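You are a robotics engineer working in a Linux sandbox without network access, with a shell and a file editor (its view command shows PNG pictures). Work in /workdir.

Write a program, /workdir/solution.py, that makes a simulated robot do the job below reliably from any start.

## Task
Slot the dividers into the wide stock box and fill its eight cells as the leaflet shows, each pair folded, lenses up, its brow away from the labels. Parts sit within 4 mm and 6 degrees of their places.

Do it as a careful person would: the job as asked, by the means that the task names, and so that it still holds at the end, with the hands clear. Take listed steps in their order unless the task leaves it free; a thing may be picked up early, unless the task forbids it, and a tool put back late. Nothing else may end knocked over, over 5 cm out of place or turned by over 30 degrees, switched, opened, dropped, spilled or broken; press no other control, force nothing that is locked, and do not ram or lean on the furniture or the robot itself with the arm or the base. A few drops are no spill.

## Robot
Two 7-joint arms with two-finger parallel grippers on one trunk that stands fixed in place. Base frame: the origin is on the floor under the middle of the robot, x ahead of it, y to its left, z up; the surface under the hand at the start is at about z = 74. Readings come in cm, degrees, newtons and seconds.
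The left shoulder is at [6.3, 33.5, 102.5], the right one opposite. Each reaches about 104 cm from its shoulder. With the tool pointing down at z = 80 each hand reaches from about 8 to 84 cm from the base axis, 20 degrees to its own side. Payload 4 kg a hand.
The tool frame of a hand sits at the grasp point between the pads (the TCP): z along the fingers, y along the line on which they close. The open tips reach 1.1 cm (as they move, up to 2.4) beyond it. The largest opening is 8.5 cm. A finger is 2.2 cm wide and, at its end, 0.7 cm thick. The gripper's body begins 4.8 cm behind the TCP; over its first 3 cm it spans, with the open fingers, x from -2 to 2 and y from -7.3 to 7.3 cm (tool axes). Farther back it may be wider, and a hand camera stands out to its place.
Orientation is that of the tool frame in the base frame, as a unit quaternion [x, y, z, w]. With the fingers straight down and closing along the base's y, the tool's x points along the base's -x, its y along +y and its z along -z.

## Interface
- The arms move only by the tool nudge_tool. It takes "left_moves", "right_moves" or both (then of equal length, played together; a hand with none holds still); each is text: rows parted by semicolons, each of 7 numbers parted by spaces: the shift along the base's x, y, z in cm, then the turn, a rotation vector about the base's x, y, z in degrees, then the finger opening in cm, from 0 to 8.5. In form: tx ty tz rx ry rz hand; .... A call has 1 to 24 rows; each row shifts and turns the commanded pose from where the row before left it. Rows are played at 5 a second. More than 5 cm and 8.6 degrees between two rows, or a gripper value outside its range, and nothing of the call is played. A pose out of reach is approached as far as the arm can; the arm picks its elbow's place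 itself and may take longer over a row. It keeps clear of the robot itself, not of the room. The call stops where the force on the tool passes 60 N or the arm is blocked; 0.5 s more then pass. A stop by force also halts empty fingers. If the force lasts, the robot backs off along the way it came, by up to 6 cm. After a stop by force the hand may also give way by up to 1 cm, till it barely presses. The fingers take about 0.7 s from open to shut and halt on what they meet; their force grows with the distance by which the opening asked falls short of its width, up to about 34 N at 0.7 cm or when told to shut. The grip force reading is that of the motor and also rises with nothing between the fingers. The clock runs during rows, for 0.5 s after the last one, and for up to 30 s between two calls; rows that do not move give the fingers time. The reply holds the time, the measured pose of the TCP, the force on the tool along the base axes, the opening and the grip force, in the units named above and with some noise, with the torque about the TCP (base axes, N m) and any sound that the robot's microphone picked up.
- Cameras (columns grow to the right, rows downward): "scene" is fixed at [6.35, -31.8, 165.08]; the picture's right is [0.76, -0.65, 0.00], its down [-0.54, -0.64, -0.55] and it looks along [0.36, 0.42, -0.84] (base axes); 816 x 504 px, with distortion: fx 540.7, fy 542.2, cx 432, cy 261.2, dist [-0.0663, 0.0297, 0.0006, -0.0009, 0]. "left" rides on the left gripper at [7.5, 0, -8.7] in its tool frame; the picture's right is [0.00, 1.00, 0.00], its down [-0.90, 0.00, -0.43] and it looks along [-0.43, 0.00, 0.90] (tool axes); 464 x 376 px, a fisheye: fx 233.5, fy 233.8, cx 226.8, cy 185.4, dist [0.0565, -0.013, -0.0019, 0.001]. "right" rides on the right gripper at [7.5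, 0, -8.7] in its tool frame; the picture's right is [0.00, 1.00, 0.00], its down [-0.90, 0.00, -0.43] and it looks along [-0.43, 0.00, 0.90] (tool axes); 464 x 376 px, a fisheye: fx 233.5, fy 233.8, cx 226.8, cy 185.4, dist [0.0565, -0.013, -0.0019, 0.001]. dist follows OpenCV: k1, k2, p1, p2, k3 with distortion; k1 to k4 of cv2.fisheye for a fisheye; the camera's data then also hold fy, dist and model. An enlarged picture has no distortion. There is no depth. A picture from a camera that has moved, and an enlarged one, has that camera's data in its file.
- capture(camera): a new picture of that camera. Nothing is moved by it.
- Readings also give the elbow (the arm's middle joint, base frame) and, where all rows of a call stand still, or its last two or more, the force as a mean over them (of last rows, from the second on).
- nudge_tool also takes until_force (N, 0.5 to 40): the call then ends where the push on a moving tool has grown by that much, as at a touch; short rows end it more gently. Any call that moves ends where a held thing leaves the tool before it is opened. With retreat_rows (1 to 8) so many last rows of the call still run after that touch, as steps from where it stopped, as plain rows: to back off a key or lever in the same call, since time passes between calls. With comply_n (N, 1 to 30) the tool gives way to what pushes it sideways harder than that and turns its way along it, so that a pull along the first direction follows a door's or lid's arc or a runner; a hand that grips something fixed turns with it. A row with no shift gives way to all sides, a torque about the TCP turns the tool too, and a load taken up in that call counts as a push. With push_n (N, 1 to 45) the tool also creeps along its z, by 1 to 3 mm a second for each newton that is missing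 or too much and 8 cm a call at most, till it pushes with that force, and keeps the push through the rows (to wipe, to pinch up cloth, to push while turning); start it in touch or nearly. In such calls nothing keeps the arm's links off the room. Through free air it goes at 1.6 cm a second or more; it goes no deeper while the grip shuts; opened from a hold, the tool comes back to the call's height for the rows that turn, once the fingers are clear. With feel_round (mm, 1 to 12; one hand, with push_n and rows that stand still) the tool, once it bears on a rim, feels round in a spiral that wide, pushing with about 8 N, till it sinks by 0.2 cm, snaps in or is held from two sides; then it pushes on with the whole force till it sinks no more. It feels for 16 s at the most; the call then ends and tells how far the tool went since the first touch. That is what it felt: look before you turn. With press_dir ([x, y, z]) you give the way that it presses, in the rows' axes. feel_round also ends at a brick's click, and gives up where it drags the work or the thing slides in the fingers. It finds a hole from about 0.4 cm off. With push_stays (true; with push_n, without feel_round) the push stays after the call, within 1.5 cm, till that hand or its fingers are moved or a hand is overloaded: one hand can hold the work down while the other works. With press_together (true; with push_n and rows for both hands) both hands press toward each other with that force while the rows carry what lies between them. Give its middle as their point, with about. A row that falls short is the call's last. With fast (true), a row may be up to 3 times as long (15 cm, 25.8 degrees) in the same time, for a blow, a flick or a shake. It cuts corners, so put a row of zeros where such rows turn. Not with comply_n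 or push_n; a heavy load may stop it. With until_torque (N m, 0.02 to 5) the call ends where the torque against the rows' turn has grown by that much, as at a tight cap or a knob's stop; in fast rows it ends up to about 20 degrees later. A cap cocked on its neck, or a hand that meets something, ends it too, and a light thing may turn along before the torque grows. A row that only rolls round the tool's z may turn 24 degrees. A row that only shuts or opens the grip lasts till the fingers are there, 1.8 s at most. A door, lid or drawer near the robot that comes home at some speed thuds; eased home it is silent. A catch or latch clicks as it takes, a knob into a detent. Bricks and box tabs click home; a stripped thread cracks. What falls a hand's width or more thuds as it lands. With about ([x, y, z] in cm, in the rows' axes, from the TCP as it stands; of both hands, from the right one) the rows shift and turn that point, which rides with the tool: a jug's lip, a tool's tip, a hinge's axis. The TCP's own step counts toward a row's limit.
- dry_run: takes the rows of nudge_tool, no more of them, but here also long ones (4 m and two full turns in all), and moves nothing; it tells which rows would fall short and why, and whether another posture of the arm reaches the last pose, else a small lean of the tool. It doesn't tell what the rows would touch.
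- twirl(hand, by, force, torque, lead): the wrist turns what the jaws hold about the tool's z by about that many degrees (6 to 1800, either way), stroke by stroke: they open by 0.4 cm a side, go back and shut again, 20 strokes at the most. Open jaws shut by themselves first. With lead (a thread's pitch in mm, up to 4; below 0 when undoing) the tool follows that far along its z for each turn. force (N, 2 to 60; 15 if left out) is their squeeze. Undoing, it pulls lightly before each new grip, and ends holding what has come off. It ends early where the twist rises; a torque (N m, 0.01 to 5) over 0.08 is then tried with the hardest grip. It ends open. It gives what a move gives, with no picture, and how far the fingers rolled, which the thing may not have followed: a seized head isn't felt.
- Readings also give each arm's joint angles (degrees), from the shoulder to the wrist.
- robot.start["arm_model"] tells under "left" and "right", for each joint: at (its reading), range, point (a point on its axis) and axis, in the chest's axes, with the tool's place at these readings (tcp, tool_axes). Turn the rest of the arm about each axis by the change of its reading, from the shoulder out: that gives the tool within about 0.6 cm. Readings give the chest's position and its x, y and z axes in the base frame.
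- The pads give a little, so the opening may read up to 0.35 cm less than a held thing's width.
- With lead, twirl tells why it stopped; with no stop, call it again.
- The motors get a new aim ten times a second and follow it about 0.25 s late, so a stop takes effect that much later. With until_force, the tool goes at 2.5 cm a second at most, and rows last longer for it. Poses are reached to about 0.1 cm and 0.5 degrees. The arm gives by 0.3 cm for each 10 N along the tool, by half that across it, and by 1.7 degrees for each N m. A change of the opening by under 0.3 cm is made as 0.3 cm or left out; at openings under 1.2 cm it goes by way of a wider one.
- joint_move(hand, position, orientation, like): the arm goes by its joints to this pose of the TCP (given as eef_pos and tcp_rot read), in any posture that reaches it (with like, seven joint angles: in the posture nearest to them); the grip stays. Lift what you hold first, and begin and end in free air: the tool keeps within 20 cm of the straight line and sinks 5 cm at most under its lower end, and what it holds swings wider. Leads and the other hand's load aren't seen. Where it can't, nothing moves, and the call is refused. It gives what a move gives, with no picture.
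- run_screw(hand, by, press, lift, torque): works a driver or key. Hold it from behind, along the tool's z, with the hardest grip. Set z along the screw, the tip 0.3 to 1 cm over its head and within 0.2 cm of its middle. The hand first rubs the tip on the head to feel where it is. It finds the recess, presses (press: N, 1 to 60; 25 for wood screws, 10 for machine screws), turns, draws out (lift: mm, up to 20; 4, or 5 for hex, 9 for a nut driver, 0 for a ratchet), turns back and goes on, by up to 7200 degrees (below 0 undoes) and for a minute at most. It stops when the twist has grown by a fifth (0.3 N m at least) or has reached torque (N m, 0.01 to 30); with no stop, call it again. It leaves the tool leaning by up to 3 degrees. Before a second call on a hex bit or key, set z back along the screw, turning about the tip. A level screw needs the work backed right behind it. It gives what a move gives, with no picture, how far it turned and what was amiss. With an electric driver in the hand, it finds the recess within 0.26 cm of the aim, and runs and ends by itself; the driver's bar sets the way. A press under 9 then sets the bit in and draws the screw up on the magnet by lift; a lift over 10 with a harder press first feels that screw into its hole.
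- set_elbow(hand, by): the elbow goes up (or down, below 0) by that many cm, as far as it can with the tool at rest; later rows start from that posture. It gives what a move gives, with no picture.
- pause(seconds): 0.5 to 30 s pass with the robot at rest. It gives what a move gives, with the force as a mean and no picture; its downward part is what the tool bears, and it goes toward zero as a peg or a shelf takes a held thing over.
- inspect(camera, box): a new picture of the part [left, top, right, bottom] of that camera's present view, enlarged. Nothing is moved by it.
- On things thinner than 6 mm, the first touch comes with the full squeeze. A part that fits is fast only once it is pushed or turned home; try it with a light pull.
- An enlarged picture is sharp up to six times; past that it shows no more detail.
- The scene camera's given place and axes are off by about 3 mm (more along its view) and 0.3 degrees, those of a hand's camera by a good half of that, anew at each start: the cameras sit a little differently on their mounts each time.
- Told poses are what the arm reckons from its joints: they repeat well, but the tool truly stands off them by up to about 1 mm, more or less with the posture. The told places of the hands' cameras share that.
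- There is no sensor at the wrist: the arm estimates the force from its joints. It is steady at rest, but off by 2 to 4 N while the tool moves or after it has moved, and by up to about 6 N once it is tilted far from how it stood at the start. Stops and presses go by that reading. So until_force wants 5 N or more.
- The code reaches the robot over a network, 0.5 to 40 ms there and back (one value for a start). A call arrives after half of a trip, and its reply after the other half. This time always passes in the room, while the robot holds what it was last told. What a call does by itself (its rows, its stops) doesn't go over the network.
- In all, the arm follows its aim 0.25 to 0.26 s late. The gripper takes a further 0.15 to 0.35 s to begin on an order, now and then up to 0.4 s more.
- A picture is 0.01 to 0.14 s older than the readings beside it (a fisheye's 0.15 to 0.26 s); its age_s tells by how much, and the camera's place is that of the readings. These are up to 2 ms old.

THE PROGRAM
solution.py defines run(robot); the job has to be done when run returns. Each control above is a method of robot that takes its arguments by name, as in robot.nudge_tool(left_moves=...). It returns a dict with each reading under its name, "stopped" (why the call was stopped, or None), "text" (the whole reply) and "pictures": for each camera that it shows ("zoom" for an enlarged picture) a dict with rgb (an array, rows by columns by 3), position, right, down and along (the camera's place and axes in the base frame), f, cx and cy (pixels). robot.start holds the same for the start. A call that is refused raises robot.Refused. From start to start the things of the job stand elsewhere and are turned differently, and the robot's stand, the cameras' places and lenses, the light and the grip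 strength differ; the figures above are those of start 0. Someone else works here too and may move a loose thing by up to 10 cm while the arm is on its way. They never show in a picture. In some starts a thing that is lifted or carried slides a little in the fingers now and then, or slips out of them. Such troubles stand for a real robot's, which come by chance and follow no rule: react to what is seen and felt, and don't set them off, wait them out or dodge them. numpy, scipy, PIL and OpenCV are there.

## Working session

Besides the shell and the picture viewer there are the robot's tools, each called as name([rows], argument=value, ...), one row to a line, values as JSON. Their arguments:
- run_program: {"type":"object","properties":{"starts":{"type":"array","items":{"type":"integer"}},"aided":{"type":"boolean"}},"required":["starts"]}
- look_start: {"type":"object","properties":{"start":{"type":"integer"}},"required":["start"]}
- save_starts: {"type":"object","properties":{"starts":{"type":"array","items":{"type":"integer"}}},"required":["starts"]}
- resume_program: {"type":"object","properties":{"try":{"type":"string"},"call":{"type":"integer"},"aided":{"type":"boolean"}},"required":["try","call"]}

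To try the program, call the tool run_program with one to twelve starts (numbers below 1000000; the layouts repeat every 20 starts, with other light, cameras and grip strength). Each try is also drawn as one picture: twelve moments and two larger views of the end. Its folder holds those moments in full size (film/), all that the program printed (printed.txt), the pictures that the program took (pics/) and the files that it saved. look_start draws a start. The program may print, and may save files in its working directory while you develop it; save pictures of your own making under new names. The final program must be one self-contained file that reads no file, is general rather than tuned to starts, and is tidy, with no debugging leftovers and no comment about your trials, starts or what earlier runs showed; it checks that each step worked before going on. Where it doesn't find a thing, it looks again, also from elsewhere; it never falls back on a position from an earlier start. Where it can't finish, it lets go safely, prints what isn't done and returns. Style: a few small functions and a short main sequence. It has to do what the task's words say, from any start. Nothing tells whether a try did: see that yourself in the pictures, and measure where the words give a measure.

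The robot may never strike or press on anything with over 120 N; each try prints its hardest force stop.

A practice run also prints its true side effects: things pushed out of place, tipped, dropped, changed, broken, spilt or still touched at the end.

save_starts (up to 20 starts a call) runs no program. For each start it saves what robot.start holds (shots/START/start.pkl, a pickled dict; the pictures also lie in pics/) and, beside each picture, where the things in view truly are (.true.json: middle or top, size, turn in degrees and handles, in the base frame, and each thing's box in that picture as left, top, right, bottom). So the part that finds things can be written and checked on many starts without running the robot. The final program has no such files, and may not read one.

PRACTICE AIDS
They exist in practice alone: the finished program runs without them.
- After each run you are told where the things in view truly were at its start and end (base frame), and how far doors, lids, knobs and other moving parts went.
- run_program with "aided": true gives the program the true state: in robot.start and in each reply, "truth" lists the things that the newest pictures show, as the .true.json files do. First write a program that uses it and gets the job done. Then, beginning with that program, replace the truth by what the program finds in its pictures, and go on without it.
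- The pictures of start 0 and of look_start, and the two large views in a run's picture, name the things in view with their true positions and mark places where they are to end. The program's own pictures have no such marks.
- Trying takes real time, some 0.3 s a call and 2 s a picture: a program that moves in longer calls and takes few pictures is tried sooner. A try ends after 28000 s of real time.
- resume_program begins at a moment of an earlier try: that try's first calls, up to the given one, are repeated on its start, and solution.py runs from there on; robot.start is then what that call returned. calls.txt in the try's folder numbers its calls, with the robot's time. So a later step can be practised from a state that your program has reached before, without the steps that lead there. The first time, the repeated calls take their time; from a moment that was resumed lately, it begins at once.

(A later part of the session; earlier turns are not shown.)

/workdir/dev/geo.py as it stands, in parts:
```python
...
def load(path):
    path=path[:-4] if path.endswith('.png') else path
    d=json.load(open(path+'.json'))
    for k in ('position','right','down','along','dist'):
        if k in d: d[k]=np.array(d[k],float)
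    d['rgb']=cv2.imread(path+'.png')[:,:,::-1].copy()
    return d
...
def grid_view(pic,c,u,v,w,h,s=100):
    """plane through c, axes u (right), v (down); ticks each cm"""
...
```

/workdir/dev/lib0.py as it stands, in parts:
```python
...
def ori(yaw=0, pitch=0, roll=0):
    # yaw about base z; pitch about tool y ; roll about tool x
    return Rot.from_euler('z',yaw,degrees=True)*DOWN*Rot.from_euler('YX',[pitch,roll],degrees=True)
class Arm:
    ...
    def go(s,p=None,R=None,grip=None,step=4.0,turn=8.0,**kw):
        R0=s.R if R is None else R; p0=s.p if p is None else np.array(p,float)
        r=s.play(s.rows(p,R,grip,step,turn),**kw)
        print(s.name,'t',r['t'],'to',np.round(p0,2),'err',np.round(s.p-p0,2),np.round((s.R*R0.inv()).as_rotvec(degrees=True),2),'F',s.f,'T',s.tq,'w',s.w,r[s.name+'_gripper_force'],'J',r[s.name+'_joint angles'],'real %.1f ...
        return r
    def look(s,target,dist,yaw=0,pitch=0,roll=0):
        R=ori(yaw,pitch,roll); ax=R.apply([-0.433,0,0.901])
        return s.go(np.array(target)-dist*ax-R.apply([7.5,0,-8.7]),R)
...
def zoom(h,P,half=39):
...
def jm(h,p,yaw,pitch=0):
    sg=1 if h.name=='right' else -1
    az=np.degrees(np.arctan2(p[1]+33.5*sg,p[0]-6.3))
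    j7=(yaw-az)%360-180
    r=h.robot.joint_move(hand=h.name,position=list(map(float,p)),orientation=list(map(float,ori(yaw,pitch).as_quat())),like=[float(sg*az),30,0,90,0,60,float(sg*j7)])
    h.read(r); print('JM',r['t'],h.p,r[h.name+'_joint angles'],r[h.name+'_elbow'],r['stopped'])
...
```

```bash
cd /workdir; cut -c1-215 runs/006_start3/printed.txt | grep -v "^left_\|^right_" | head -120
```

```text
JM 7.8 [ 38.03  32.98 100.01] [-21.1, 6.2, -23.0, 109.6, 2.6, 64.9, -3.0] [9.82, 35.1, 144.3] None
JM 15.2 [ 38.04 -39.7   94.99] [-32.3, 11.0, -23.6, 114.8, 5.4, 55.3, 5.8] [12.31, -37.67, 143.81] None
left t 18.1 to [35.45 19.56 96.74] err [-0.02  0.01  0.08] [0.29 0.01 0.08] F [ 0.8 -1.2 -1.4] T [ 0.21  0.04 -0.02] w 8.52 0.1 J [-10.7, 6.3, -17.7, 119.8, -22.1, 53.7, -84.0] real 2.6
right t 19.7 to [ 38.  -39.7  84. ] err [-0.07  0.08  0.04] [-0.11  0.    0.34] F [-0.8 -1.1  0.4] T [0.15 0.02 0.18] w 1.48 0.0 J [-26.6, 23.4, -18.9, 125.0, 13.8, 33.4, -2.2] real 1.0
[20.48, -40.91, 141.22]
right t 20.8 to [ 38.  -39.7  79.3] err [ 0.02 -0.07 -0.02] [0. 0. 0.] F [0.1 0.2 0.8] T [0.   0.07 0.24] w 1.48 0.0 J [-22.8, 30.3, -14.2, 127.5, 18.0, 24.0, -5.8] real 0.7
right t 21.9 to [ 38.  -39.7  79.3] err [ 0.02 -0.07 -0.02] [0. 0. 0.] F [0.  0.2 0.8] T [0.01 0.03 0.24] w 0.29 35.8 J [-22.8, 30.3, -14.2, 127.6, 18.0, 24.0, -5.8] real 2.2
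right t 23.2 to [ 38.  -39.7  85.5] err [-0.04  0.07  0.06] [-0.23 -0.11 -0.23] F [ 1.2 -0.2  0.9] T [0.16 0.25 0.15] w 0.29 36.1 J [-27.2, 21.3, -19.5, 124.1, 12.1, 36.2, -1.0] real 1.9
right t 25.8 to [35.45 -1.3  85.5 ] err [-0.05  0.02 -0.12] [ 0.34 -0.23  0.11] F [-0.6 -0.6  1.1] T [0.37 0.11 0.13] w 0.29 36.1 J [33.5, 31.9, -19.4, 105.2, 14.2, 44.9, -60.1] real 2.9
[24.69, -21.31, 138.3]
   T brown divider [35.4, -1.2, 83.1] 0.0 1 [81.0, 85.3]
   T brown divider [38.0, -43.2, 77.0] 0.0 0 [74.9, 79.1]
   T brown divider [38.0, -46.7, 77.0] 0.0 0 [74.9, 79.1]
right t 26.7 to [35.45 -1.3  83.2 ] err [ 0.04 -0.07  0.  ] [-0.   -0.   -0.34] F [0.  0.4 1.3] T [-0.02  0.33  0.15] w 0.29 35.6 J [34.4, 34.3, -18.1, 106.0, 15.1, 42.1, -61.1] real 1.0
STOP stopped in row 9 (right hand): the force on the tool changed by as much as was asked; the commanded pose now lies on the row's line, as far along as the tool got
right t 29.2 to [35.45 -1.3  79.  ] err [ 0.08 -0.02  0.68] [-0.11  0.    0.23] F [-0.3  1.3  2.9] T [-0.02  0.1   0.16] w 0.29 35.9 J [35.7, 38.1, -16.3, 107.4, 16.7, 36.8, -62.0] real 4.0
t: 29.2
right t 30.7 to [35.53 -1.32 79.68] err [0. 0. 0.] [ 0.   -0.   -0.11] F [0.2 1.2 2.2] T [-0.02  0.18  0.16] w 1.4 0.0 J [35.8, 38.1, -16.2, 107.4, 16.7, 36.8, -62.1] real 1.7
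right t 31.7 to [35.53 -1.32 85.68] err [0.03 0.03 0.02] [0.11 0.   0.11] F [-0.6 -0.3  0.7] T [0.1  0.07 0.16] w 1.4 0.2 J [33.9, 31.8, -18.7, 104.4, 13.6, 46.1, -59.3] real 0.7
   T brown divider [35.5, -1.3, 77.4] 0.0 0 [75.3, 79.5]
   T brown divider [38.0, -43.2, 77.0] 0.0 0 [74.9, 79.1]
   T brown divider [38.0, -46.7, 77.0] 0.0 0 [74.9, 79.1]
right t 35.2 to [ 38.  -43.2  84. ] err [-0.07  0.07  0.02] [-0.   -0.    0.23] F [ 0.1  0.  -0.1] T [-0.01  0.15  0.13] w 1.4 0.1 J [-31.5, 24.2, -17.7, 123.5, 13.0, 34.1, 4.6] real 2.1
[20.29, -42.41, 140.9]
right t 37.1 to [ 38.  -43.2  79.3] err [ 0.   -0.09  0.03] [0. 0. 0.] F [-0.2 -0.7  1.4] T [0.19 0.09 0.04] w 1.4 0.0 J [-28.2, 30.8, -13.6, 125.9, 16.6, 25.0, 1.5] real 1.3
right t 38.4 to [ 38.  -43.2  79.3] err [0.05 0.02 0.03] [0. 0. 0.] F [-0.3 -0.7  1.3] T [0.17 0.09 0.06] w 0.29 36.2 J [-28.1, 30.8, -13.6, 125.9, 16.6, 25.0, 1.3] real 2.1
right t 39.7 to [ 38.  -43.2  85.5] err [-0.06 -0.04 -0.04] [ 0.    0.34 -0.34] F [0.4 0.  0.6] T [0.05 0.21 0.16] w 0.29 36.0 J [-32.1, 22.4, -18.2, 122.2, 11.4, 37.3, 5.8] real 1.9
left t 41.4 to [38. 36. 98.] err [-0.02  0.06 -0.01] [-0.25  0.07 -0.09] F [ 0.7 -2.2 -2. ] T [0.24 0.1  0.  ] w 8.52 0.1 J [-27.6, 11.3, -5.2, 110.8, -18.8, 67.0, -58.8] real 1.7
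right t 45.1 to [35.45 13.6  85.5 ] err [-0.1   0.02  0.  ] [ 0.11 -0.34  0.23] F [-0.7 -0.3 -0.1] T [ 0.25 -0.02  0.15] w 0.29 36.3 J [47.8, 44.3, -18.0, 79.5, 14.9, 58.3, -68.6] real 4.2
[26.08, -11.71, 132.71]
   T brown divider [35.5, -1.3, 77.4] 0.0 0 [75.3, 79.5]
   T brown divider [35.3, 13.7, 83.2] 0.0 0 [81.0, 85.3]
   T brown divider [38.0, -46.7, 77.0] 0.0 0 [74.9, 79.1]
right t 46.2 to [35.45 13.6  83.2 ] err [ 0.1   0.03 -0.05] [-0.11  0.34 -0.34] F [-0.1 -1.3  0.3] T [0.22 0.   0.2 ] w 0.29 35.8 J [47.8, 46.5, -17.5, 80.0, 14.9, 56.1, -68.8] real 1.1
STOP stopped in row 9 (right hand): the force on the tool changed by as much as was asked; the commanded pose now lies on the row's line, as far along as the tool got
right t 48.7 to [35.45 13.6  79.  ] err [-0.04  0.08  0.72] [-0.34 -0.11  0.23] F [0.5 0.  1.5] T [0.17 0.05 0.2 ] w 0.29 36.3 J [48.8, 49.2, -16.2, 81.6, 15.9, 51.7, -69.4] real 3.8
t: 48.7
right t 50.1 to [35.41 13.68 79.72] err [-0.02 -0.1   0.03] [0. 0. 0.] F [ 0.6 -0.2  0.7] T [0.25 0.09 0.17] w 1.4 0.1 J [48.8, 49.1, -16.2, 81.8, 15.9, 51.6, -69.4] real 2.0
right t 51.0 to [35.39 13.58 85.75] err [ 0.04 -0.02  0.01] [0.11 0.   0.  ] F [-0.2  0.1  1.5] T [0.03 0.14 0.08] w 1.4 0.1 J [48.3, 44.2, -17.1, 78.9, 14.1, 59.1, -67.9] real 1.8
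   T brown divider [35.4, -0.9, 77.4] 0.0 0 [75.3, 79.5]
   T brown divider [35.3, 14.0, 77.4] 0.0 0 [75.3, 79.5]
   T brown divider [38.0, -46.7, 77.0] 0.0 0 [74.9, 79.1]
right t 54.8 to [ 38.  -46.7  84. ] err [ 0.05 -0.05 -0.08] [ 0.34 -0.    0.  ] F [ 0.4 -0.5  0.1] T [0.02 0.19 0.12] w 1.4 0.2 J [-37.9, 25.7, -18.7, 121.0, 13.5, 35.3, 9.7] real 2.2
[19.89, -44.6, 140.49]
right t 55.9 to [ 38.  -46.7  79.3] err [-0.06  0.04 -0.02] [-0.23  0.11  0.  ] F [-0.9 -0.2  2.6] T [ 0.07 -0.11  0.05] w 1.4 0.1 J [-34.2, 31.8, -14.6, 123.8, 17.2, 26.4, 6.2] real 0.8
right t 57.0 to [ 38.  -46.7  79.3] err [-0.06  0.05  0.  ] [0. 0. 0.] F [-0.9 -0.4  2.5] T [ 0.1  -0.11  0.08] w 0.29 36.2 J [-34.2, 31.8, -14.6, 123.8, 17.2, 26.4, 6.2] real 1.8
right t 58.3 to [ 38.  -46.7  85.5] err [0.02 0.03 0.04] [ 0.11  0.11 -0.11] F [ 0.9 -0.5  0.5] T [0.25 0.22 0.19] w 0.29 36.3 J [-38.2, 23.6, -19.2, 120.0, 12.1, 38.3, 10.8] real 2.1
right t 60.4 to [ 35.45 -16.2   85.5 ] err [-0.01  0.02 -0.05] [0.   0.11 0.  ] F [ 1.1 -0.8  0.9] T [0.12 0.25 0.24] w 0.29 35.8 J [12.7, 23.2, -21.7, 121.7, 13.8, 37.6, -43.9] real 2.5
[22.11, -30.01, 141.31]
   T brown divider [35.4, -0.9, 77.4] 0.0 0 [75.3, 79.5]
   T brown divider [35.3, 14.0, 77.4] 0.0 0 [75.3, 79.5]
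   T brown divider [35.5, -16.2, 83.2] 0.0 0 [81.1, 85.3]
right t 61.4 to [ 35.45 -16.2   83.2 ] err [ 0.02 -0.05  0.01] [-0. -0.  0.] F [-0.8 -0.5  2.2] T [0.08 0.18 0.16] w 0.29 36.4 J [14.3, 26.0, -19.9, 123.3, 15.8, 33.0, -45.6] real 1.0
STOP stopped in row 4 (right hand): the force on the tool changed by as much as was asked; the commanded pose now lies on the row's line, as far along as the tool got
right t 62.7 to [ 35.45 -16.2   79.  ] err [0.06 0.   3.49] [ 0.11 -0.23  0.11] F [-0.6  0.6  3.1] T [0.06 0.14 0.18] w 0.29 36.0 J [14.9, 26.9, -19.1, 123.8, 16.5, 31.4, -46.2] real 2.8
t: 62.7
right t 63.8 to [ 35.51 -16.2   82.49] err [-0.04 -0.09 -0.01] [0. 0. 0.] F [ 0.1 -0.2  1. ] T [0.08 0.29 0.13] w 1.4 0.1 J [14.8, 26.8, -19.1, 124.0, 16.5, 31.4, -46.1] real 2.1
right t 64.7 to [ 35.47 -16.29  88.48] err [0.03 0.11 0.08] [ 0.11 -0.11  0.  ] F [ 0.2 -0.8  0.7] T [0.06 0.09 0.24] w 1.4 0.1 J [11.2, 19.1, -23.0, 119.6, 10.9, 42.8, -41.0] real 1.9
   T brown divider [35.4, -1.0, 77.4] 0.0 0 [75.3, 79.5]
   T brown divider [35.3, 13.9, 77.4] 0.0 0 [75.3, 79.5]
   T brown divider [35.5, -15.9, 77.4] 0.0 0 [75.3, 79.5]
right t 67.7 to [50.1 -3.3 86. ] err [ 0.09 -0.1  -0.08] [-0.16 -0.16 -0.16] F [-0.9 -0.9  1. ] T [ 0.13 -0.02  0.05] w 1.4 0.0 J [11.5, 47.4, -41.2, 82.9, 33.6, 62.3, 30.5] real 2.3
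right t 69.0 to [50.1 -3.3 79.3] err [ 0.    0.04 -0.05] [ 0.08 -0.24  0.16] F [0.  0.7 0.3] T [-0.16  0.04  0.07] w 1.4 0.0 J [12.9, 52.5, -37.7, 86.5, 37.0, 53.8, 28.0] real 1.9
right t 70.4 to [50.1  -3.26 79.25] err [-0.06 -0.11  0.04] [0. 0. 0.] F [0.1 0.8 0.2] T [-0.23  0.03  0.07] w 0.29 35.8 J [12.8, 52.4, -37.7, 86.7, 37.1, 53.6, 28.0] real 1.5
right t 71.7 to [50.1 -3.3 86. ] err [0.   0.07 0.07] [ 0.    0.32 -0.32] F [ 0.3 -1.  -0.2] T [0.31 0.25 0.05] w 0.29 34.9 J [11.8, 47.3, -40.6, 82.5, 32.4, 62.5, 31.2] real 2.0
right t 73.6 to [29.55 -3.3  86.  ] err [-0.02 -0.01 -0.04] [-0.16 -0.16  0.16] F [ 0.1 -0.2  0.8] T [0.03 0.14 0.02] w 0.29 35.1 J [20.8, 31.8, -43.4, 113.7, 30.4, 46.3, 8.4] real 2.1
right t 74.3 to [29.55 -3.3  84.3 ] err [-0.03  0.   -0.09] [ 0.08 -0.24  0.16] F [-1.3  0.4  0.3] T [-0.07 -0.01 -0.1 ] w 0.29 35.6 J [22.1, 33.4, -41.6, 115.2, 32.5, 43.2, 6.7] real 1.7
STOP stopped in row 11 (right hand): the force on the tool changed by as much as was asked; the commanded pose now lies on the row's line, as far along as the tool got
right t 77.2 to [29.55 -3.3  79.  ] err [-0.01  0.05  0.65] [0.65 0.16 0.  ] F [-0.7  0.4  1.3] T [ 0.14  0.08 -0.04] w 0.29 35.6 J [25.6, 38.2, -36.1, 117.8, 37.8, 35.4, 2.4] real 4.9
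t: 77.2
right t 78.4 to [29.54 -3.25 79.65] err [ 0.08 -0.01  0.01] [-0.73 -0.24 -0.  ] F [0.1 0.3 0.5] T [-0.05  0.12 -0.09] w 1.4 0.2 J [26.3, 38.3, -35.7, 117.4, 37.9, 36.2, 2.0] real 1.5
right t 79.3 to [29.62 -3.26 85.66] err [-0.02 -0.06 -0.01] [ 0.16 -0.16  0.  ] F [-0.1 -0.5  0. ] T [0.07 0.14 0.01] w 1.4 0.0 J [21.1, 31.8, -42.6, 114.2, 30.4, 45.2, 8.5] real 0.8
   T white divider [29.5, -1.2, 77.4] -90.0 0 [75.3, 79.5]
   T white divider [53.2, -1.3, 77.0] -90.0 0 [74.9, 79.1]
   T white divider [56.3, -1.3, 77.0] -90.0 0 [74.9, 79.1]
right t 81.8 to [53.2 -3.3 86. ] err [-0.13  0.01  0.07] [0.08 0.24 0.  ] F [0.8 0.  1. ] T [0.06 0.33 0.  ] w 1.4 0.0 J [11.7, 49.9, -40.1, 76.6, 32.6, 65.3, 34.8] real 1.6
right t 83.8 to [53.2 -3.3 79.3] err [ 0.13 -0.01 -0.03] [0.08 0.24 0.  ] F [0.  0.2 0.9] T [0.05 0.12 0.06] w 1.4 0.0 J [12.8, 55.1, -36.9, 79.5, 35.4, 57.4, 32.8] real 1.2
right t 85.0 to [53.33 -3.31 79.27] err [-0.01  0.    0.  ] [0. 0. 0.] F [-0.2  0.3  0.9] T [0.04 0.14 0.06] w 0.29 35.9 J [12.8, 55.1, -36.9, 79.5, 35.4, 57.4, 32.8] real 1.3
right t 86.4 to [53.2 -3.3 86. ] err [-0.04 -0.03  0.01] [-0.24 -0.08  0.  ] F [-0.1  0.7  1. ] T [0.01 0.13 0.12] w 0.29 35.5 J [12.2, 49.5, -39.0, 76.8, 32.1, 64.7, 35.0] real 2.6
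right t 87.9 to [35.45 -3.3  86.  ] err [ 0.02  0.05 -0.01] [-0.16 -0.16  0.  ] F [0.6 0.2 0.3] T [0.04 0.1  0.12] w 0.29 35.3 J [17.3, 35.3, -41.5, 106.5, 30.5, 49.8, 16.1] real 1.5
right t 88.7 to [35.45 -3.3  84.3 ] err [-0.03 -0.02  0.03] [0.   0.32 0.  ] F [ 0.4 -0.4  0.9] T [0.06 0.14 0.18] w 0.29 35.0 J [17.7, 37.0, -40.4, 107.5, 31.6, 47.4, 15.4] real 0.7
STOP stopped in row 11 (right hand): the force on the tool changed by as much as was asked; the commanded pose now lies on the row's line, as far along as the tool got
right t 91.5 to [35.45 -3.3  79.  ] err [ 0.02 -0.07  0.66] [ 0.16 -0.32 -0.16] F [-0.2 -0.9  2.5] T [0.33 0.13 0.24] w 0.29 35.8 J [20.5, 41.5, -36.5, 110.3, 37.6, 40.4, 10.1] real 4.4
t: 91.5
right t 93.0 to [35.47 -3.37 79.66] err [0.03 0.1  0.  ] [0. 0. 0.] F [ 0.  -0.9  1.4] T [0.18 0.11 0.18] w 1.4 0.1 J [20.6, 41.6, -36.5, 110.1, 37.6, 40.5, 10.1] real 2.9
right t 94.6 to [35.5  -3.27 85.66] err [-0.03 -0.01 -0.11] [-0.08  0.08 -0.  ] F [ 0.5 -0.8  0.3] T [0.2  0.13 0.03] w 1.4 0.1 J [16.9, 35.8, -41.8, 107.1, 31.4, 48.9, 15.3] real 1.1
   T white divider [29.6, -1.3, 77.4] -90.0 0 [75.3, 79.5]
   T white divider [35.5, -1.3, 77.4] -90.0 0 [75.3, 79.5]
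   T white divider [56.3, -1.3, 77.0] -90.0 0 [74.9, 79.1]
right t 96.5 to [56.3 -3.3 86. ] err [-0.04  0.04  0.05] [ 0.16 -0.    0.  ] F [-0.1  0.   0.8] T [0.04 0.13 0.1 ] w 1.4 0.2 J [11.8, 52.8, -39.8, 70.0, 33.2, 68.3, 37.8] real 2.4
right t 98.0 to [56.3 -3.3 79.3] err [0.03 0.03 0.02] [0.   0.16 0.  ] F [-0.6  0.3  1.5] T [0.09 0.22 0.15] w 1.4 0.0 J [12.6, 57.6, -37.0, 73.2, 35.6, 60.7, 36.0] real 1.0
right t 99.1 to [56.33 -3.27 79.32] err [0.   0.   0.01] [0. 0. 0.] F [-0.6  0.2  1.7] T [0.11 0.23 0.12] w 0.29 35.3 J [12.6, 57.6, -37.0, 73.2, 35.6, 60.7, 36.0] real 2.2
right t 100.4 to [56.3 -3.3 86. ] err [-0.05 -0.05 -0.01] [0.08 0.08 0.  ] F [-0.5 -0.2 -0.1] T [0.07 0.14 0.14] w 0.29 35.7 J [12.1, 52.6, -38.9, 70.0, 32.4, 68.1, 38.4] real 2.1
right t 101.7 to [41.35 -3.3  86.  ] err [ 0.04 -0.09 -0.06] [-0.16 -0.32  0.  ] F [-0.5 -1.   1.3] T [ 0.14 -0.06  0.05] w 0.29 36.1 J [13.9, 39.9, -41.4, 98.2, 32.0, 54.1, 21.9] real 1.4
right t 102.6 to [41.35 -3.3  84.3 ] err [0.01 0.06 0.  ] [ 0.16  0.32 -0.16] F [-1.  -0.3  1. ] T [0.07 0.   0.1 ] w 0.29 35.4 J [14.2, 41.6, -40.6, 98.8, 32.8, 52.2, 21.4] real 1.0
STOP stopped in row 11 (right hand): the force on the tool changed by as much as was asked; the commanded pose now lies on the row's line, as far along as the tool got
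right t 105.5 to [41.35 -3.3  79.  ] err [ 0.04 -0.01  0.7 ] [-0.   -0.    0.32] F [-0.6  0.   2.2] T [0.08 0.04 0.27] w 0.29 35.7 J [16.6, 45.5, -36.8, 101.2, 36.5, 45.9, 18.7] real 3.9
t: 105.5
right t 106.6 to [41.39 -3.31 79.7 ] err [ 0.    0.01 -0.01] [0. 0. 0.] F [-0.7  0.3  2. ] T [0.02 0.05 0.26] w 1.4 0.0 J [16.6, 45.5, -36.8, 101.2, 36.5, 45.9, 18.7] real 2.3
right t 107.5 to [41.39 -3.3  85.69] err [-0.1  -0.04  0.05] [ 0.08 -0.08  0.  ] F [ 0.6 -0.2  1.1] T [0.2  0.39 0.22] w 1.4 0.1 J [14.1, 39.9, -40.9, 98.5, 31.5, 53.6, 22.6] real 0.7
   T white divider [29.6, -1.3, 77.4] -90.0 0 [75.3, 79.5]
   T white divider [35.4, -1.3, 77.4] -90.0 0 [75.3, 79.5]
   T white divider [41.3, -1.3, 77.4] -90.0 0 [75.3, 79.5]
right t 109.6 to [ 52.5 -28.1  86. ] err [ 0.04 -0.04 -0.05] [-0.08 -0.08 -0.21] F [-0.7  1.1  1.2] T [-0.03  0.13  0.13] w 4.39 0.1 J [-20.1, 40.7, -41.6, 96.8, 32.0, 54.9, 52.2] real 1.4
right t 111.7 to [ 52.5 -28.1  78.4] err [0.06 0.   0.11] [-0.08 -0.08 -0.13] F [-0.3  0.4  0.2] T [0.2  0.25 0.18] w 4.39 0.1 J [-16.6, 47.1, -35.9, 100.4, 37.6, 45.0, 47.6] real 1.4
right t 113.0 to [ 52.56 -28.1   78.51] err [0.04 0.02 0.03] [ 0.07 -0.25 -0.08] F [ 1.1 -0.2  2.2] T [0.27 0.21 0.12] w 2.48 40.7 J [-16.6, 47.0, -35.9, 100.5, 37.6, 44.8, 47.6] real 1.6
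right t 113.7 to [ 52.6  -28.08  78.54] err [-0.04  0.02  0.  ] [ 0.   -0.   -0.08] F [ 1.4 -0.1  2.5] T [0.27 0.2  0.11] w 2.48 40.7 J [-16.6, 47.0, -35.9, 100.6, 37.6, 44.8, 47.5] real 1.2
right t 115.2 to [ 52.5 -28.1  85. ] err [-0.04 -0.04 -0.11] [-0.08  0.08  0.35] F [-0.3 -1.4  0.5] T [0.26 0.16 0.08] w 2.44 40.9 J [-19.3, 41.4, -40.4, 97.4, 32.3, 53.6, 52.5] real 2.2
   T red sunglasses [52.1, -28.0, 82.6] -94.0 3 [81.4, 83.8]
right t 118.1 to [26.8   6.15 85.  ] err [-0.03  0.02  0.03] [0.16 0.16 0.  ] F [-1.3  0.1  0. ] T [0.06 0.04 0.09] w 2.44 41.0 J [35.6, 38.6, -40.2, 102.3, 31.1, 50.6, 0.1] real 3.3
   T red sunglasses [26.4, 6.3, 82.7] -90.0 3 [81.5, 83.9]
STOP stopped in row 7 (right hand): the force on the tool changed by as much as was asked; the commanded pose now lies on the row's line, as far along as the tool got
right t 121.5 to [26.8   6.15 78.8 ] err [0.06 0.   0.14] [0.08 0.08 0.  ] F [ 0.4 -0.3  3.4] T [-0.07  0.13  0.26] w 2.44 41.3 J [39.0, 44.1, -34.7, 105.3, 36.0, 42.0, -3.8] real 4.5
   T red sunglasses [26.4, 6.2, 76.6] -90.0 3 [75.4, 77.8]
right t 122.6 to [26.86  6.15 78.94] err [-0.02  0.    0.  ] [ 0.16 -0.   -0.  ] F [-0.1  0.1  2.8] T [-0.09  0.13  0.25] w 3.04 0.0 J [39.1, 44.1, -34.7, 105.3, 36.0, 42.0, -3.9] real 2.1
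right t 123.3 to [26.84  6.15 78.94] err [0. 0. 0.] [0. 0. 0.] F [-0.3  0.1  2.7] T [-0.07  0.14  0.26] w 3.04 0.1 J [39.1, 44.1, -34.7, 105.3, 36.0, 42.0, -3.9] real 1.2
right t 124.6 to [26.84  6.15 85.94] err [ 0.01  0.04 -0.04] [-0.24  0.08  0.16] F [1.2 0.8 0.5] T [0.05 0.47 0.2 ] w 3.12 0.1 J [35.7, 37.7, -39.9, 101.5, 29.7, 51.9, 1.4] real 3.4
   T red sunglasses [26.1, 6.3, 83.6] -90.0 3 [82.5, 84.8]
right t 127.5 to [ 35.9 -28.1  86. ] err [ 0.05  0.   -0.01] [-0.32  0.18 -0.16] F [-0.9  0.7 -0.1] T [-0.02  0.02  0.06] w 4.44 0.1 J [-25.4, 23.7, -44.5, 126.7, 26.8, 39.2, 45.9] real 6.5
STOP stopped in row 4 (right hand): the force on the tool passed its limit at 68 N (the readings are from after the stop); the commanded pose is now the measured one
```

View /workdir/runs/006_start3/film.png

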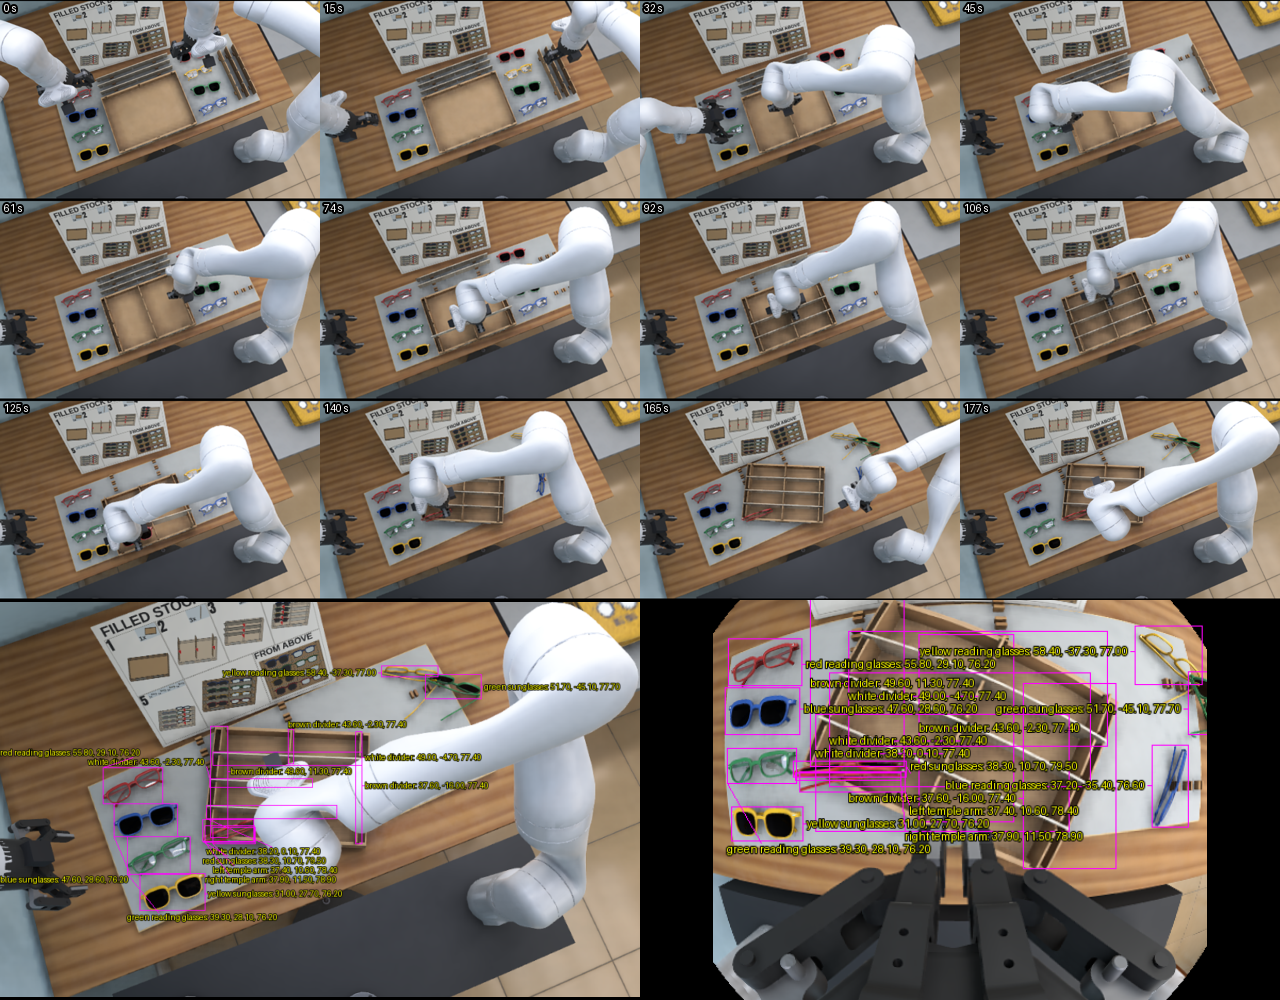

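```bash
cd /workdir; cat > dev/e1.py <<'E'
def run(robot):
    L=Arm(robot,'left'); R=Arm(robot,'right')
    jm(L,[38,33,100],180); jm(R,[38,-30,100],180)
    R.go([40,-15,100],ori(270),8.5)
    L.look([40,-15,100],25,270,-64.4)
    for w in (8.5,5.3,3,1.4,0.3):
        R.go(grip=w); R.go()
        zoom(L,R.p+[0,0,3],100)
        zoom(L,R.p+[w/2,0,0.5],39)
    R.go(grip=5.3); R.go(None,ori(180)); zoom(L,R.p+[0,0,3],100); zoom(L,R.p+[0,0,14],180)
    robot.capture(camera='left')
    for w in (8.5,6,1.4,0):
        R.go(grip=w);R.go(); robot.capture(camera='right')
E
cat dev/lib0.py dev/e1.py > solution.py
```

```text
(no output)
```

run_program(starts=[3])

```text
start 3: the program ran to its end; ended at 43 s after 41 calls; force stops 0; side effects: none; picture: runs/007_start3/film.png
truly, at the start (base frame, cm): brown divider middle [38.0, -39.7, 77.0], turned 0.0 degrees; white divider middle [50.1, -1.3, 77.0], turned -90.0 degrees; brown divider middle [38.0, -43.2, 77.0], turned 0.0 degrees; white divider middle [53.2, -1.3, 77.0], turned -90.0 degrees; brown divider middle [38.0, -46.7, 77.0], turned 0.0 degrees; white divider middle [56.3, -1.3, 77.0], turned -90.0 degrees; red sunglasses middle [52.3, -28.1, 76.2], turned -94.0 degrees; yellow sunglasses middle [27.4, 25.5, 76.2], turned -94.0 degrees; green sunglasses middle [35.7, -28.1, 76.2], turned -96.0 degrees; blue sunglasses middle [44.0, 25.5, 76.2], turned -96.0 degrees; red reading glasses middle [52.4, 25.5, 76.2], turned -85.0 degrees; yellow reading glasses middle [44.1, -28.1, 76.2], turned -88.0 degrees; green reading glasses middle [35.8, 25.5, 76.2], turned -88.0 degrees; blue reading glasses middle [27.5, -28.1, 76.2], turned -85.0 degrees; right temple arm middle [44.6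, -27.5, 75.7], turned to 87.6 degrees (shut 88.0, open 0.0); right temple arm middle [36.3, 26.1, 75.7], turned to 87.6 degrees (shut 88.0, open 0.0)
truly, at the end (base frame, cm): brown divider middle [38.0, -39.7, 77.0], turned 0.0 degrees; white divider middle [50.1, -1.3, 77.0], turned -90.0 degrees; brown divider middle [38.0, -43.2, 77.0], turned 0.0 degrees; white divider middle [53.2, -1.3, 77.0], turned -90.0 degrees; brown divider middle [38.0, -46.7, 77.0], turned 0.0 degrees; white divider middle [56.3, -1.3, 77.0], turned -90.0 degrees; red sunglasses middle [52.3, -28.1, 76.2], turned -94.0 degrees; yellow sunglasses middle [27.4, 25.5, 76.2], turned -94.0 degrees; green sunglasses middle [35.7, -28.1, 76.2], turned -96.0 degrees; blue sunglasses middle [44.0, 25.5, 76.2], turned -96.0 degrees; red reading glasses middle [52.4, 25.5, 76.2], turned -85.0 degrees; yellow reading glasses middle [44.1, -28.1, 76.2], turned -88.0 degrees; green reading glasses middle [35.8, 25.5, 76.2], turned -88.0 degrees; blue reading glasses middle [27.5, -28.1, 76.2], turned -85.0 degrees; stock box board middle [40.0, -6.5, 75.0], turned -90.0 degrees; wide stock box middle [35.5, -1.3, 76.6], turned -90.0 degrees
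truly, parts that move: right temple arm turns from 88 (shut) to 0 (open) degrees: 87.6 at the start, 87.6 to 87.6 on the way, 87.6 at the end; right temple arm turns from 88 (shut) to 0 (open) degrees: 87.6 at the start, 87.6 to 87.6 on the way, 87.6 at the end; right temple arm turns from 88 (shut) to 0 (open) degrees: 87.6 at the start, 87.6 to 87.6 on the way, 87.6 at the end; left temple arm turns from 85 (shut) to 0 (open) degrees: 85 at the start, 85 to 85 on the way, 85 at the end
.02] err [0. 0. 0.] [0. 0. 0.] F [0.6 0.3 0.2] T [0.   0.35 0.19] w 3.0 0.0 J [-6.1, 18.8, -44.5, 98.7, 13.8, 68.6, 47.9] real 0.7
right t 28.7 to [ 40.03 -15.03 100.02] err [0. 0. 0.] [0. 0. 0.] F [0.6 0.3 0.2] T [0.   0.36 0.19] w 1.4 0.1 J [-6.1, 18.8, -44.5, 98.7, 13.8, 68.6, 47.9] real 0.8
right t 29.4 to [ 40.03 -15.03 100.02] err [0. 0. 0.] [0. 0. 0.] F [0.6 0.3 0.1] T [-0.01  0.35  0.18] w 1.4 0.2 J [-6.1, 18.8, -44.5, 98.7, 13.8, 68.6, 47.9] real 0.5
right t 30.6 to [ 40.03 -15.03 100.02] err [0. 0. 0.] [0. 0. 0.] F [0.6 0.3 0.2] T [-0.01  0.34  0.18] w 0.24 0.1 J [-6.1, 18.8, -44.5, 98.7, 13.8, 68.6, 47.9] real 0.9
right t 31.3 to [ 40.03 -15.03 100.02] err [0. 0. 0.] [0. 0. 0.] F [0.6 0.3 0.3] T [-0.01  0.35  0.18] w 0.24 0.0 J [-6.1, 18.8, -44.5, 98.7, 13.8, 68.6, 47.9] real 0.6
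right t 32.7 to [ 40.03 -15.03 100.02] err [0. 0. 0.] [0. 0. 0.] F [0.6 0.3 0.2] T [0.   0.34 0.18] w 5.33 0.0 J [-6.1, 18.8, -44.5, 98.7, 13.8, 68.6, 47.9] real 0.8
right t 35.6 to [ 40.03 -15.03 100.02] err [-0.03  0.03  0.01] [-0.   -0.   -0.23] F [-0.3 -1.  -0.4] T [0.15 0.05 0.11] w 5.33 0.1 J [8.0, 15.0, -24.9, 99.4, 6.8, 67.0, -35.1] real 2.2
right t 37.0 to [ 40.   -15.   100.03] err [0.   0.   0.01] [0. 0. 0.] F [-0.3 -1.  -0.4] T [0.13 0.03 0.12] w 8.52 0.1 J [8.0, 15.0, -24.9, 99.4, 6.8, 67.0, -35.1] real 1.2
right t 37.7 to [ 40.   -15.   100.04] err [0. 0. 0.] [0. 0. 0.] F [-0.2 -1.  -0.5] T [0.13 0.04 0.11] w 8.52 0.1 J [8.0, 15.0, -24.9, 99.4, 6.8, 67.0, -35.1] real 0.6
right t 38.8 to [ 40.   -15.   100.04] err [0. 0. 0.] [0. 0. 0.] F [-0.2 -1.  -0.5] T [0.14 0.06 0.11] w 6.0 0.0 J [8.0, 15.0, -24.9, 99.4, 6.8, 67.1, -35.1] real 0.8
right t 39.5 to [ 40.   -15.   100.04] err [0. 0. 0.] [0. 0. 0.] F [-0.2 -0.9 -0.4] T [0.13 0.04 0.1 ] w 6.0 0.2 J [8.0, 15.0, -24.9, 99.4, 6.8, 67.0, -35.1] real 0.7
right t 40.9 to [ 40.   -15.   100.04] err [0. 0. 0.] [0. 0. 0.] F [-0.3 -1.  -0.5] T [0.14 0.04 0.1 ] w 1.4 0.1 J [8.0, 15.0, -24.9, 99.4, 6.8, 67.1, -35.1] real 1.2
right t 41.6 to [ 40.   -15.   100.04] err [0. 0. 0.] [0. 0. 0.] F [-0.2 -1.  -0.4] T [0.15 0.05 0.11] w 1.4 0.1 J [8.0, 15.0, -24.9, 99.4, 6.8, 67.1, -35.1] real 0.7
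right t 42.8 to [ 40.   -15.   100.04] err [0. 0. 0.] [0. 0. 0.] F [-0.2 -0.9 -0.5] T [0.14 0.05 0.12] w 0.0 31.4 J [8.0, 15.0, -24.9, 99.4, 6.8, 67.0, -35.1] real 1.1
right t 43.5 to [ 40.   -15.   100.04] err [0. 0. 0.] [0. 0. 0.] F [-0.2 -0.9 -0.5] T [0.14 0.05 0.12] w 0.0 31.0 J [8.0, 15.0, -24.9, 99.4, 6.8, 67.0, -35.1] real 1.4
```

```bash
cd /workdir; ls runs/007_start3/pics/*.png | tr '\n' ' '; cat > /tmp/t.py <<'E'
import sys,glob; sys.path.insert(0,'dev')
from geo import *
fs=sorted(glob.glob('runs/007_start3/pics/*zoom.png')); P=[load(f) for f in fs]
c=np.array([40.03,-15.03+1.1,100.02])
r1=np.hstack([grid_view(P[i],c+[0,0,3],[1,0,0],[0,0,-1],16,12,37.5) for i in (0,2,6)])
r2=np.hstack([grid_view(P[i],c+[w/2,0,0],[1,0,0],[0,0,-1],6,6,100) for i,w in ((1,8.5),(3,5.3),(7,1.4))])
r3=np.hstack([grid_view(P[8],c+[0,0,3],[1,0,0],[0,0,-1],16,12,37.5),grid_view(P[10],c+[0,2.6,3],[1,0,0],[0,0,-1],16,12,37.5),grid_view(P[11],c+[0,-1.1,14],[1,0,0],[0,0,-1],40,30,15)])
cv2.imwrite('/tmp/a.png',np.vstack([r1,r2,r3]))
E
python3 /tmp/t.py
```

```text
runs/007_start3/pics/000_left.png runs/007_start3/pics/000_right.png runs/007_start3/pics/000_scene.png runs/007_start3/pics/010_zoom.png runs/007_start3/pics/011_zoom.png runs/007_start3/pics/014_zoom.png runs/007_start3/pics/015_zoom.png runs/007_start3/pics/019_zoom.png runs/007_start3/pics/020_zoom.png runs/007_start3/pics/023_zoom.png runs/007_start3/pics/024_zoom.png runs/007_start3/pics/027_zoom.png runs/007_start3/pics/028_zoom.png runs/007_start3/pics/032_zoom.png runs/007_start3/pics/033_zoom.png runs/007_start3/pics/034_left.png runs/007_start3/pics/038_right.png runs/007_start3/pics/041_right.png runs/007_start3/pics/044_right.png runs/007_start3/pics/048_right.png 
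```

View /tmp/a.png

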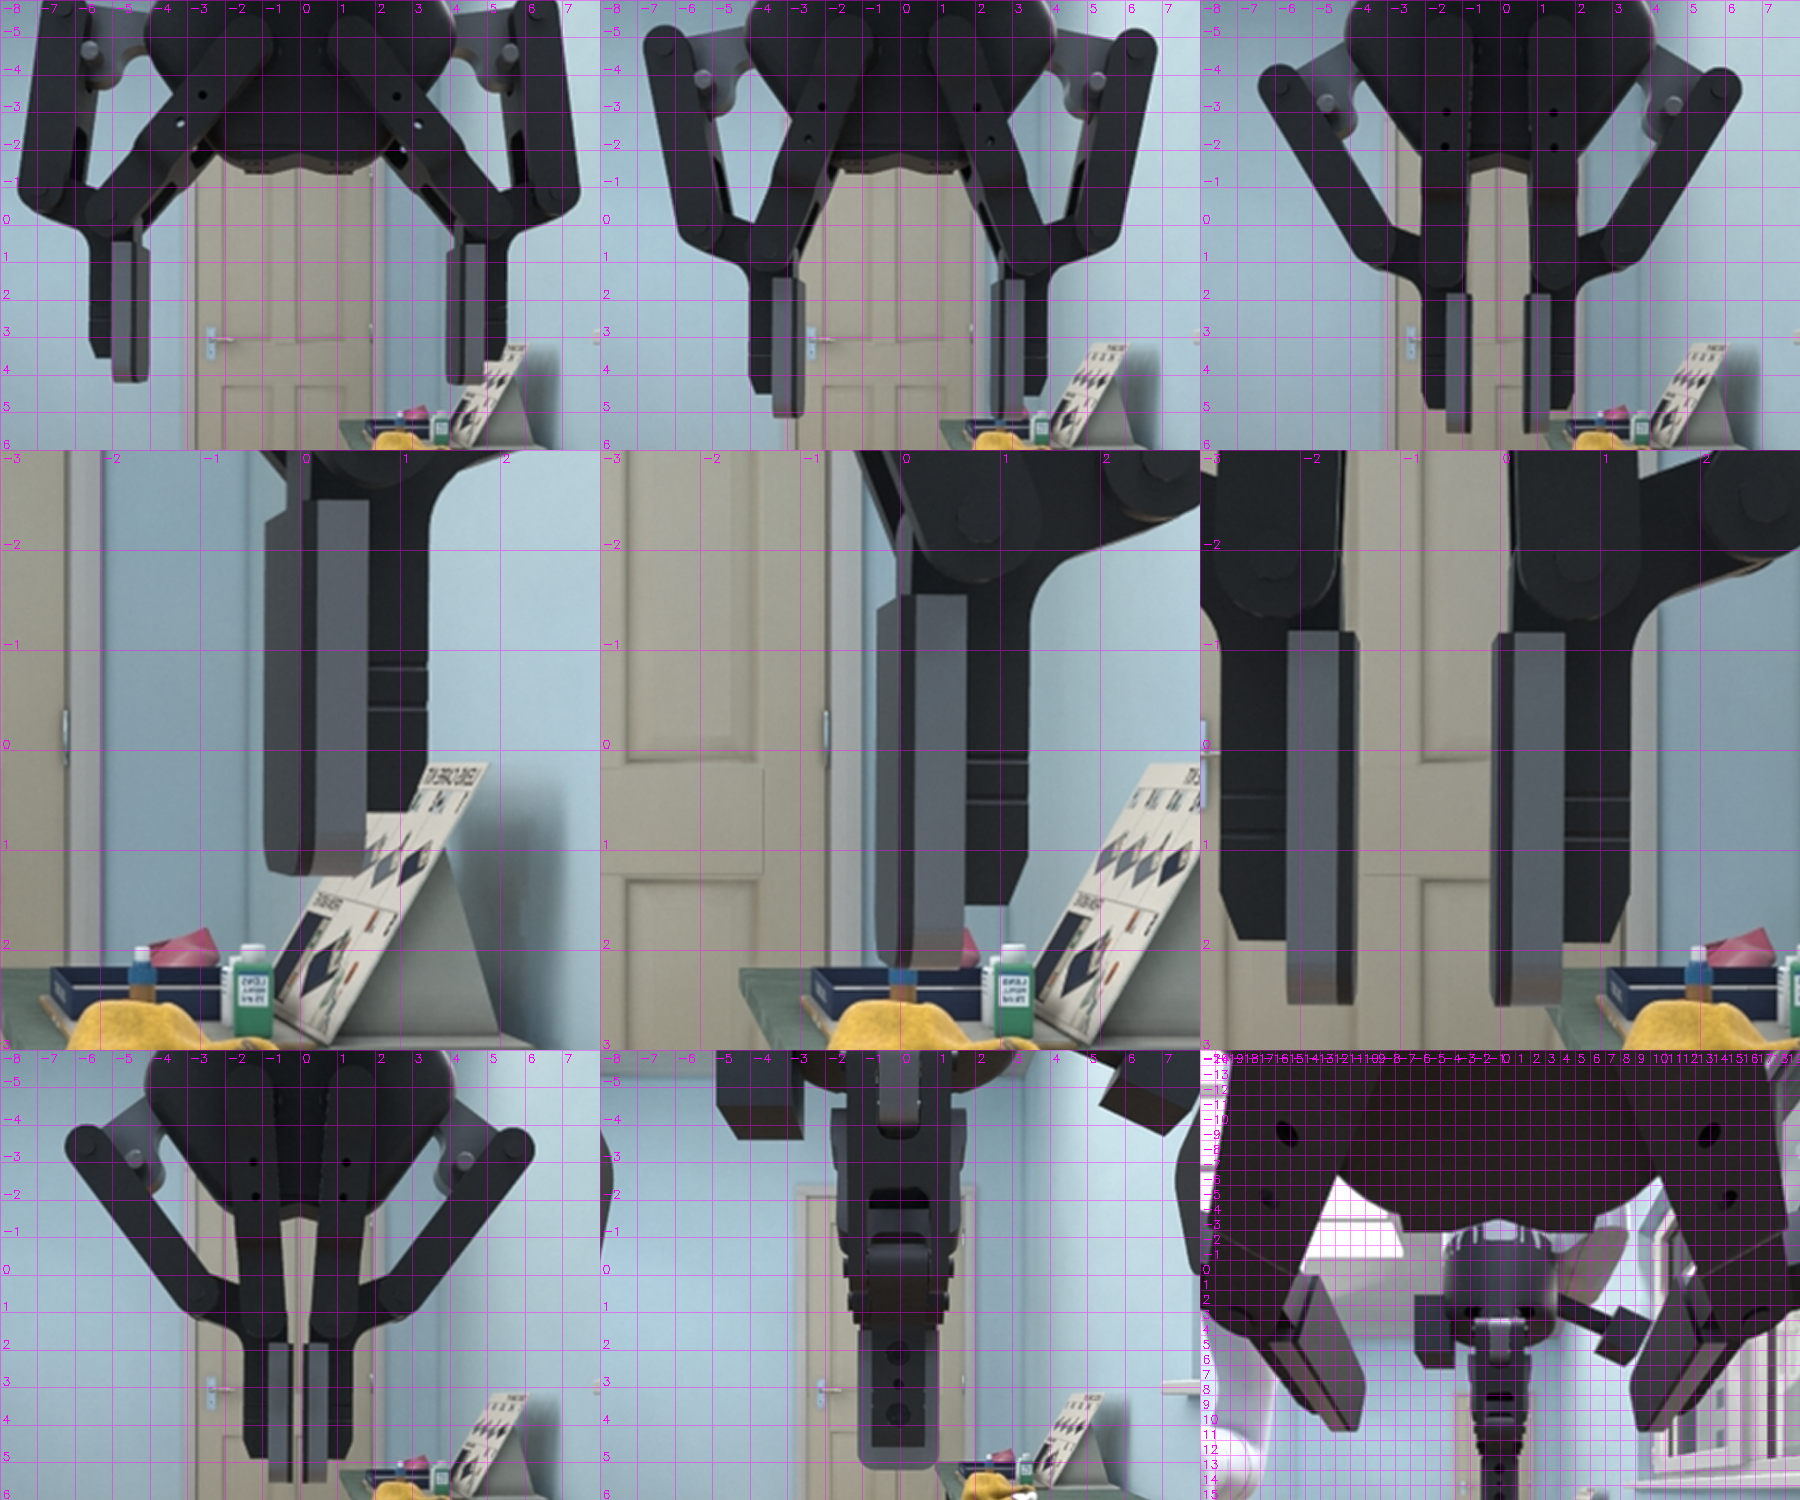

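```bash
cd /workdir; sed -n 66,84p runs/006_start3/calls.txt; cat > dev/e1.py <<'E'
def T(h,name):
    r=h.robot.capture(camera=h.name)
    l=[t for t in r.get('truth',[]) if name in t['name']]
    print('   T',[(t['name'][:9],t['centre'],t.get('yaw'),t.get('tilt'),t.get('foot_top_z')) for t in r.get('truth',[]) if name in t['name'] or 'wide' in t['name'] or 'brown' in t['name']])
    return l[0] if l else None
def run(robot):
    L=Arm(robot,'left'); R=Arm(robot,'right')
    bx,by=35.45,-1.3
    R.go([bx+2.95,by+10,86],ori(180),1.4)
    T(R,'xx')
    for gap in (0.9,0.6,0.3,0.1):
        y=by+14.75-0.7-1.32-gap
        R.go([bx+2.95,y,83],ori(180)); R.go([bx+2.95,y,78.6],ori(180),step=1,until_force=8); T(R,'xx')
    R.go(R.p+[0,0,8])
    for name,xx,yaw,cx,cy,lean in [('red sun',52.3,-4,-8.85,7.45,0),('green sun',35.7,-6,2.95,7.45,12),('yellow read',44.1,2,-2.95,-7.45,12)]:
        G=Rot.from_euler('z',yaw,degrees=True); Rg=Rot.from_euler('x',lean,degrees=True)*ori(180)
        off=np.array([-1.3,3.4,0.3 if lean==0 else -0.1])-Rg.apply([0,0,2.0])
        c=np.array([xx,-28.1,76.2]); ax=(G*Rg).apply([0,0,1]); p=c+G.apply(off)
        R.go(p+[0,0,8],G*Rg,5.7);R.go(p-3*ax,G*Rg)
        R.go(p,G*Rg,step=1,until_force=6); zoom(R,c+[0,3,1],110); T(R,name)
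        R.go(grip=0); R.go(); zoom(R,c+[0,3,1],110); T(R,name)
        R.go(p+[0,0,7],G*Rg,step=2); t=T(R,name)
        if R.w<4: R.go(grip=6); continue
        c=np.array([bx+cx,by+cy,76.6]); p=c+off
        R.go(p+[0,0,6.6],Rg); t=T(R,name)
        p[:2]+=c[:2]-t['centre'][:2]
        R.go(p+[0,0,6.6],Rg)
        r=R.go(p,Rg,step=1,until_force=6); T(R,name)
        R.go(grip=R.w+0.5);R.go(); T(R,name);zoom(R,c+[0,3,1],110)
        R.go(R.p-Rg.apply([0,0,7]),step=2); T(R,name)
    R.look([bx,by,77],30,180,20); zoom(R,[bx,by,77],140)
E
cat dev/lib0.py dev/e1.py > solution.py
```

```text
66 105.5 s nudge_tool
67 106.6 s nudge_tool
68 107.5 s nudge_tool
69 107.6 s capture
70 109.6 s nudge_tool
71 111.7 s nudge_tool
72 111.7 s inspect
73 113.0 s nudge_tool
74 113.7 s nudge_tool
75 113.8 s inspect
76 115.2 s nudge_tool
77 115.2 s capture
78 118.1 s nudge_tool
79 118.1 s capture
80 121.5 s nudge_tool
81 121.5 s capture
82 122.6 s nudge_tool
83 123.3 s nudge_tool
84 124.6 s nudge_tool
```

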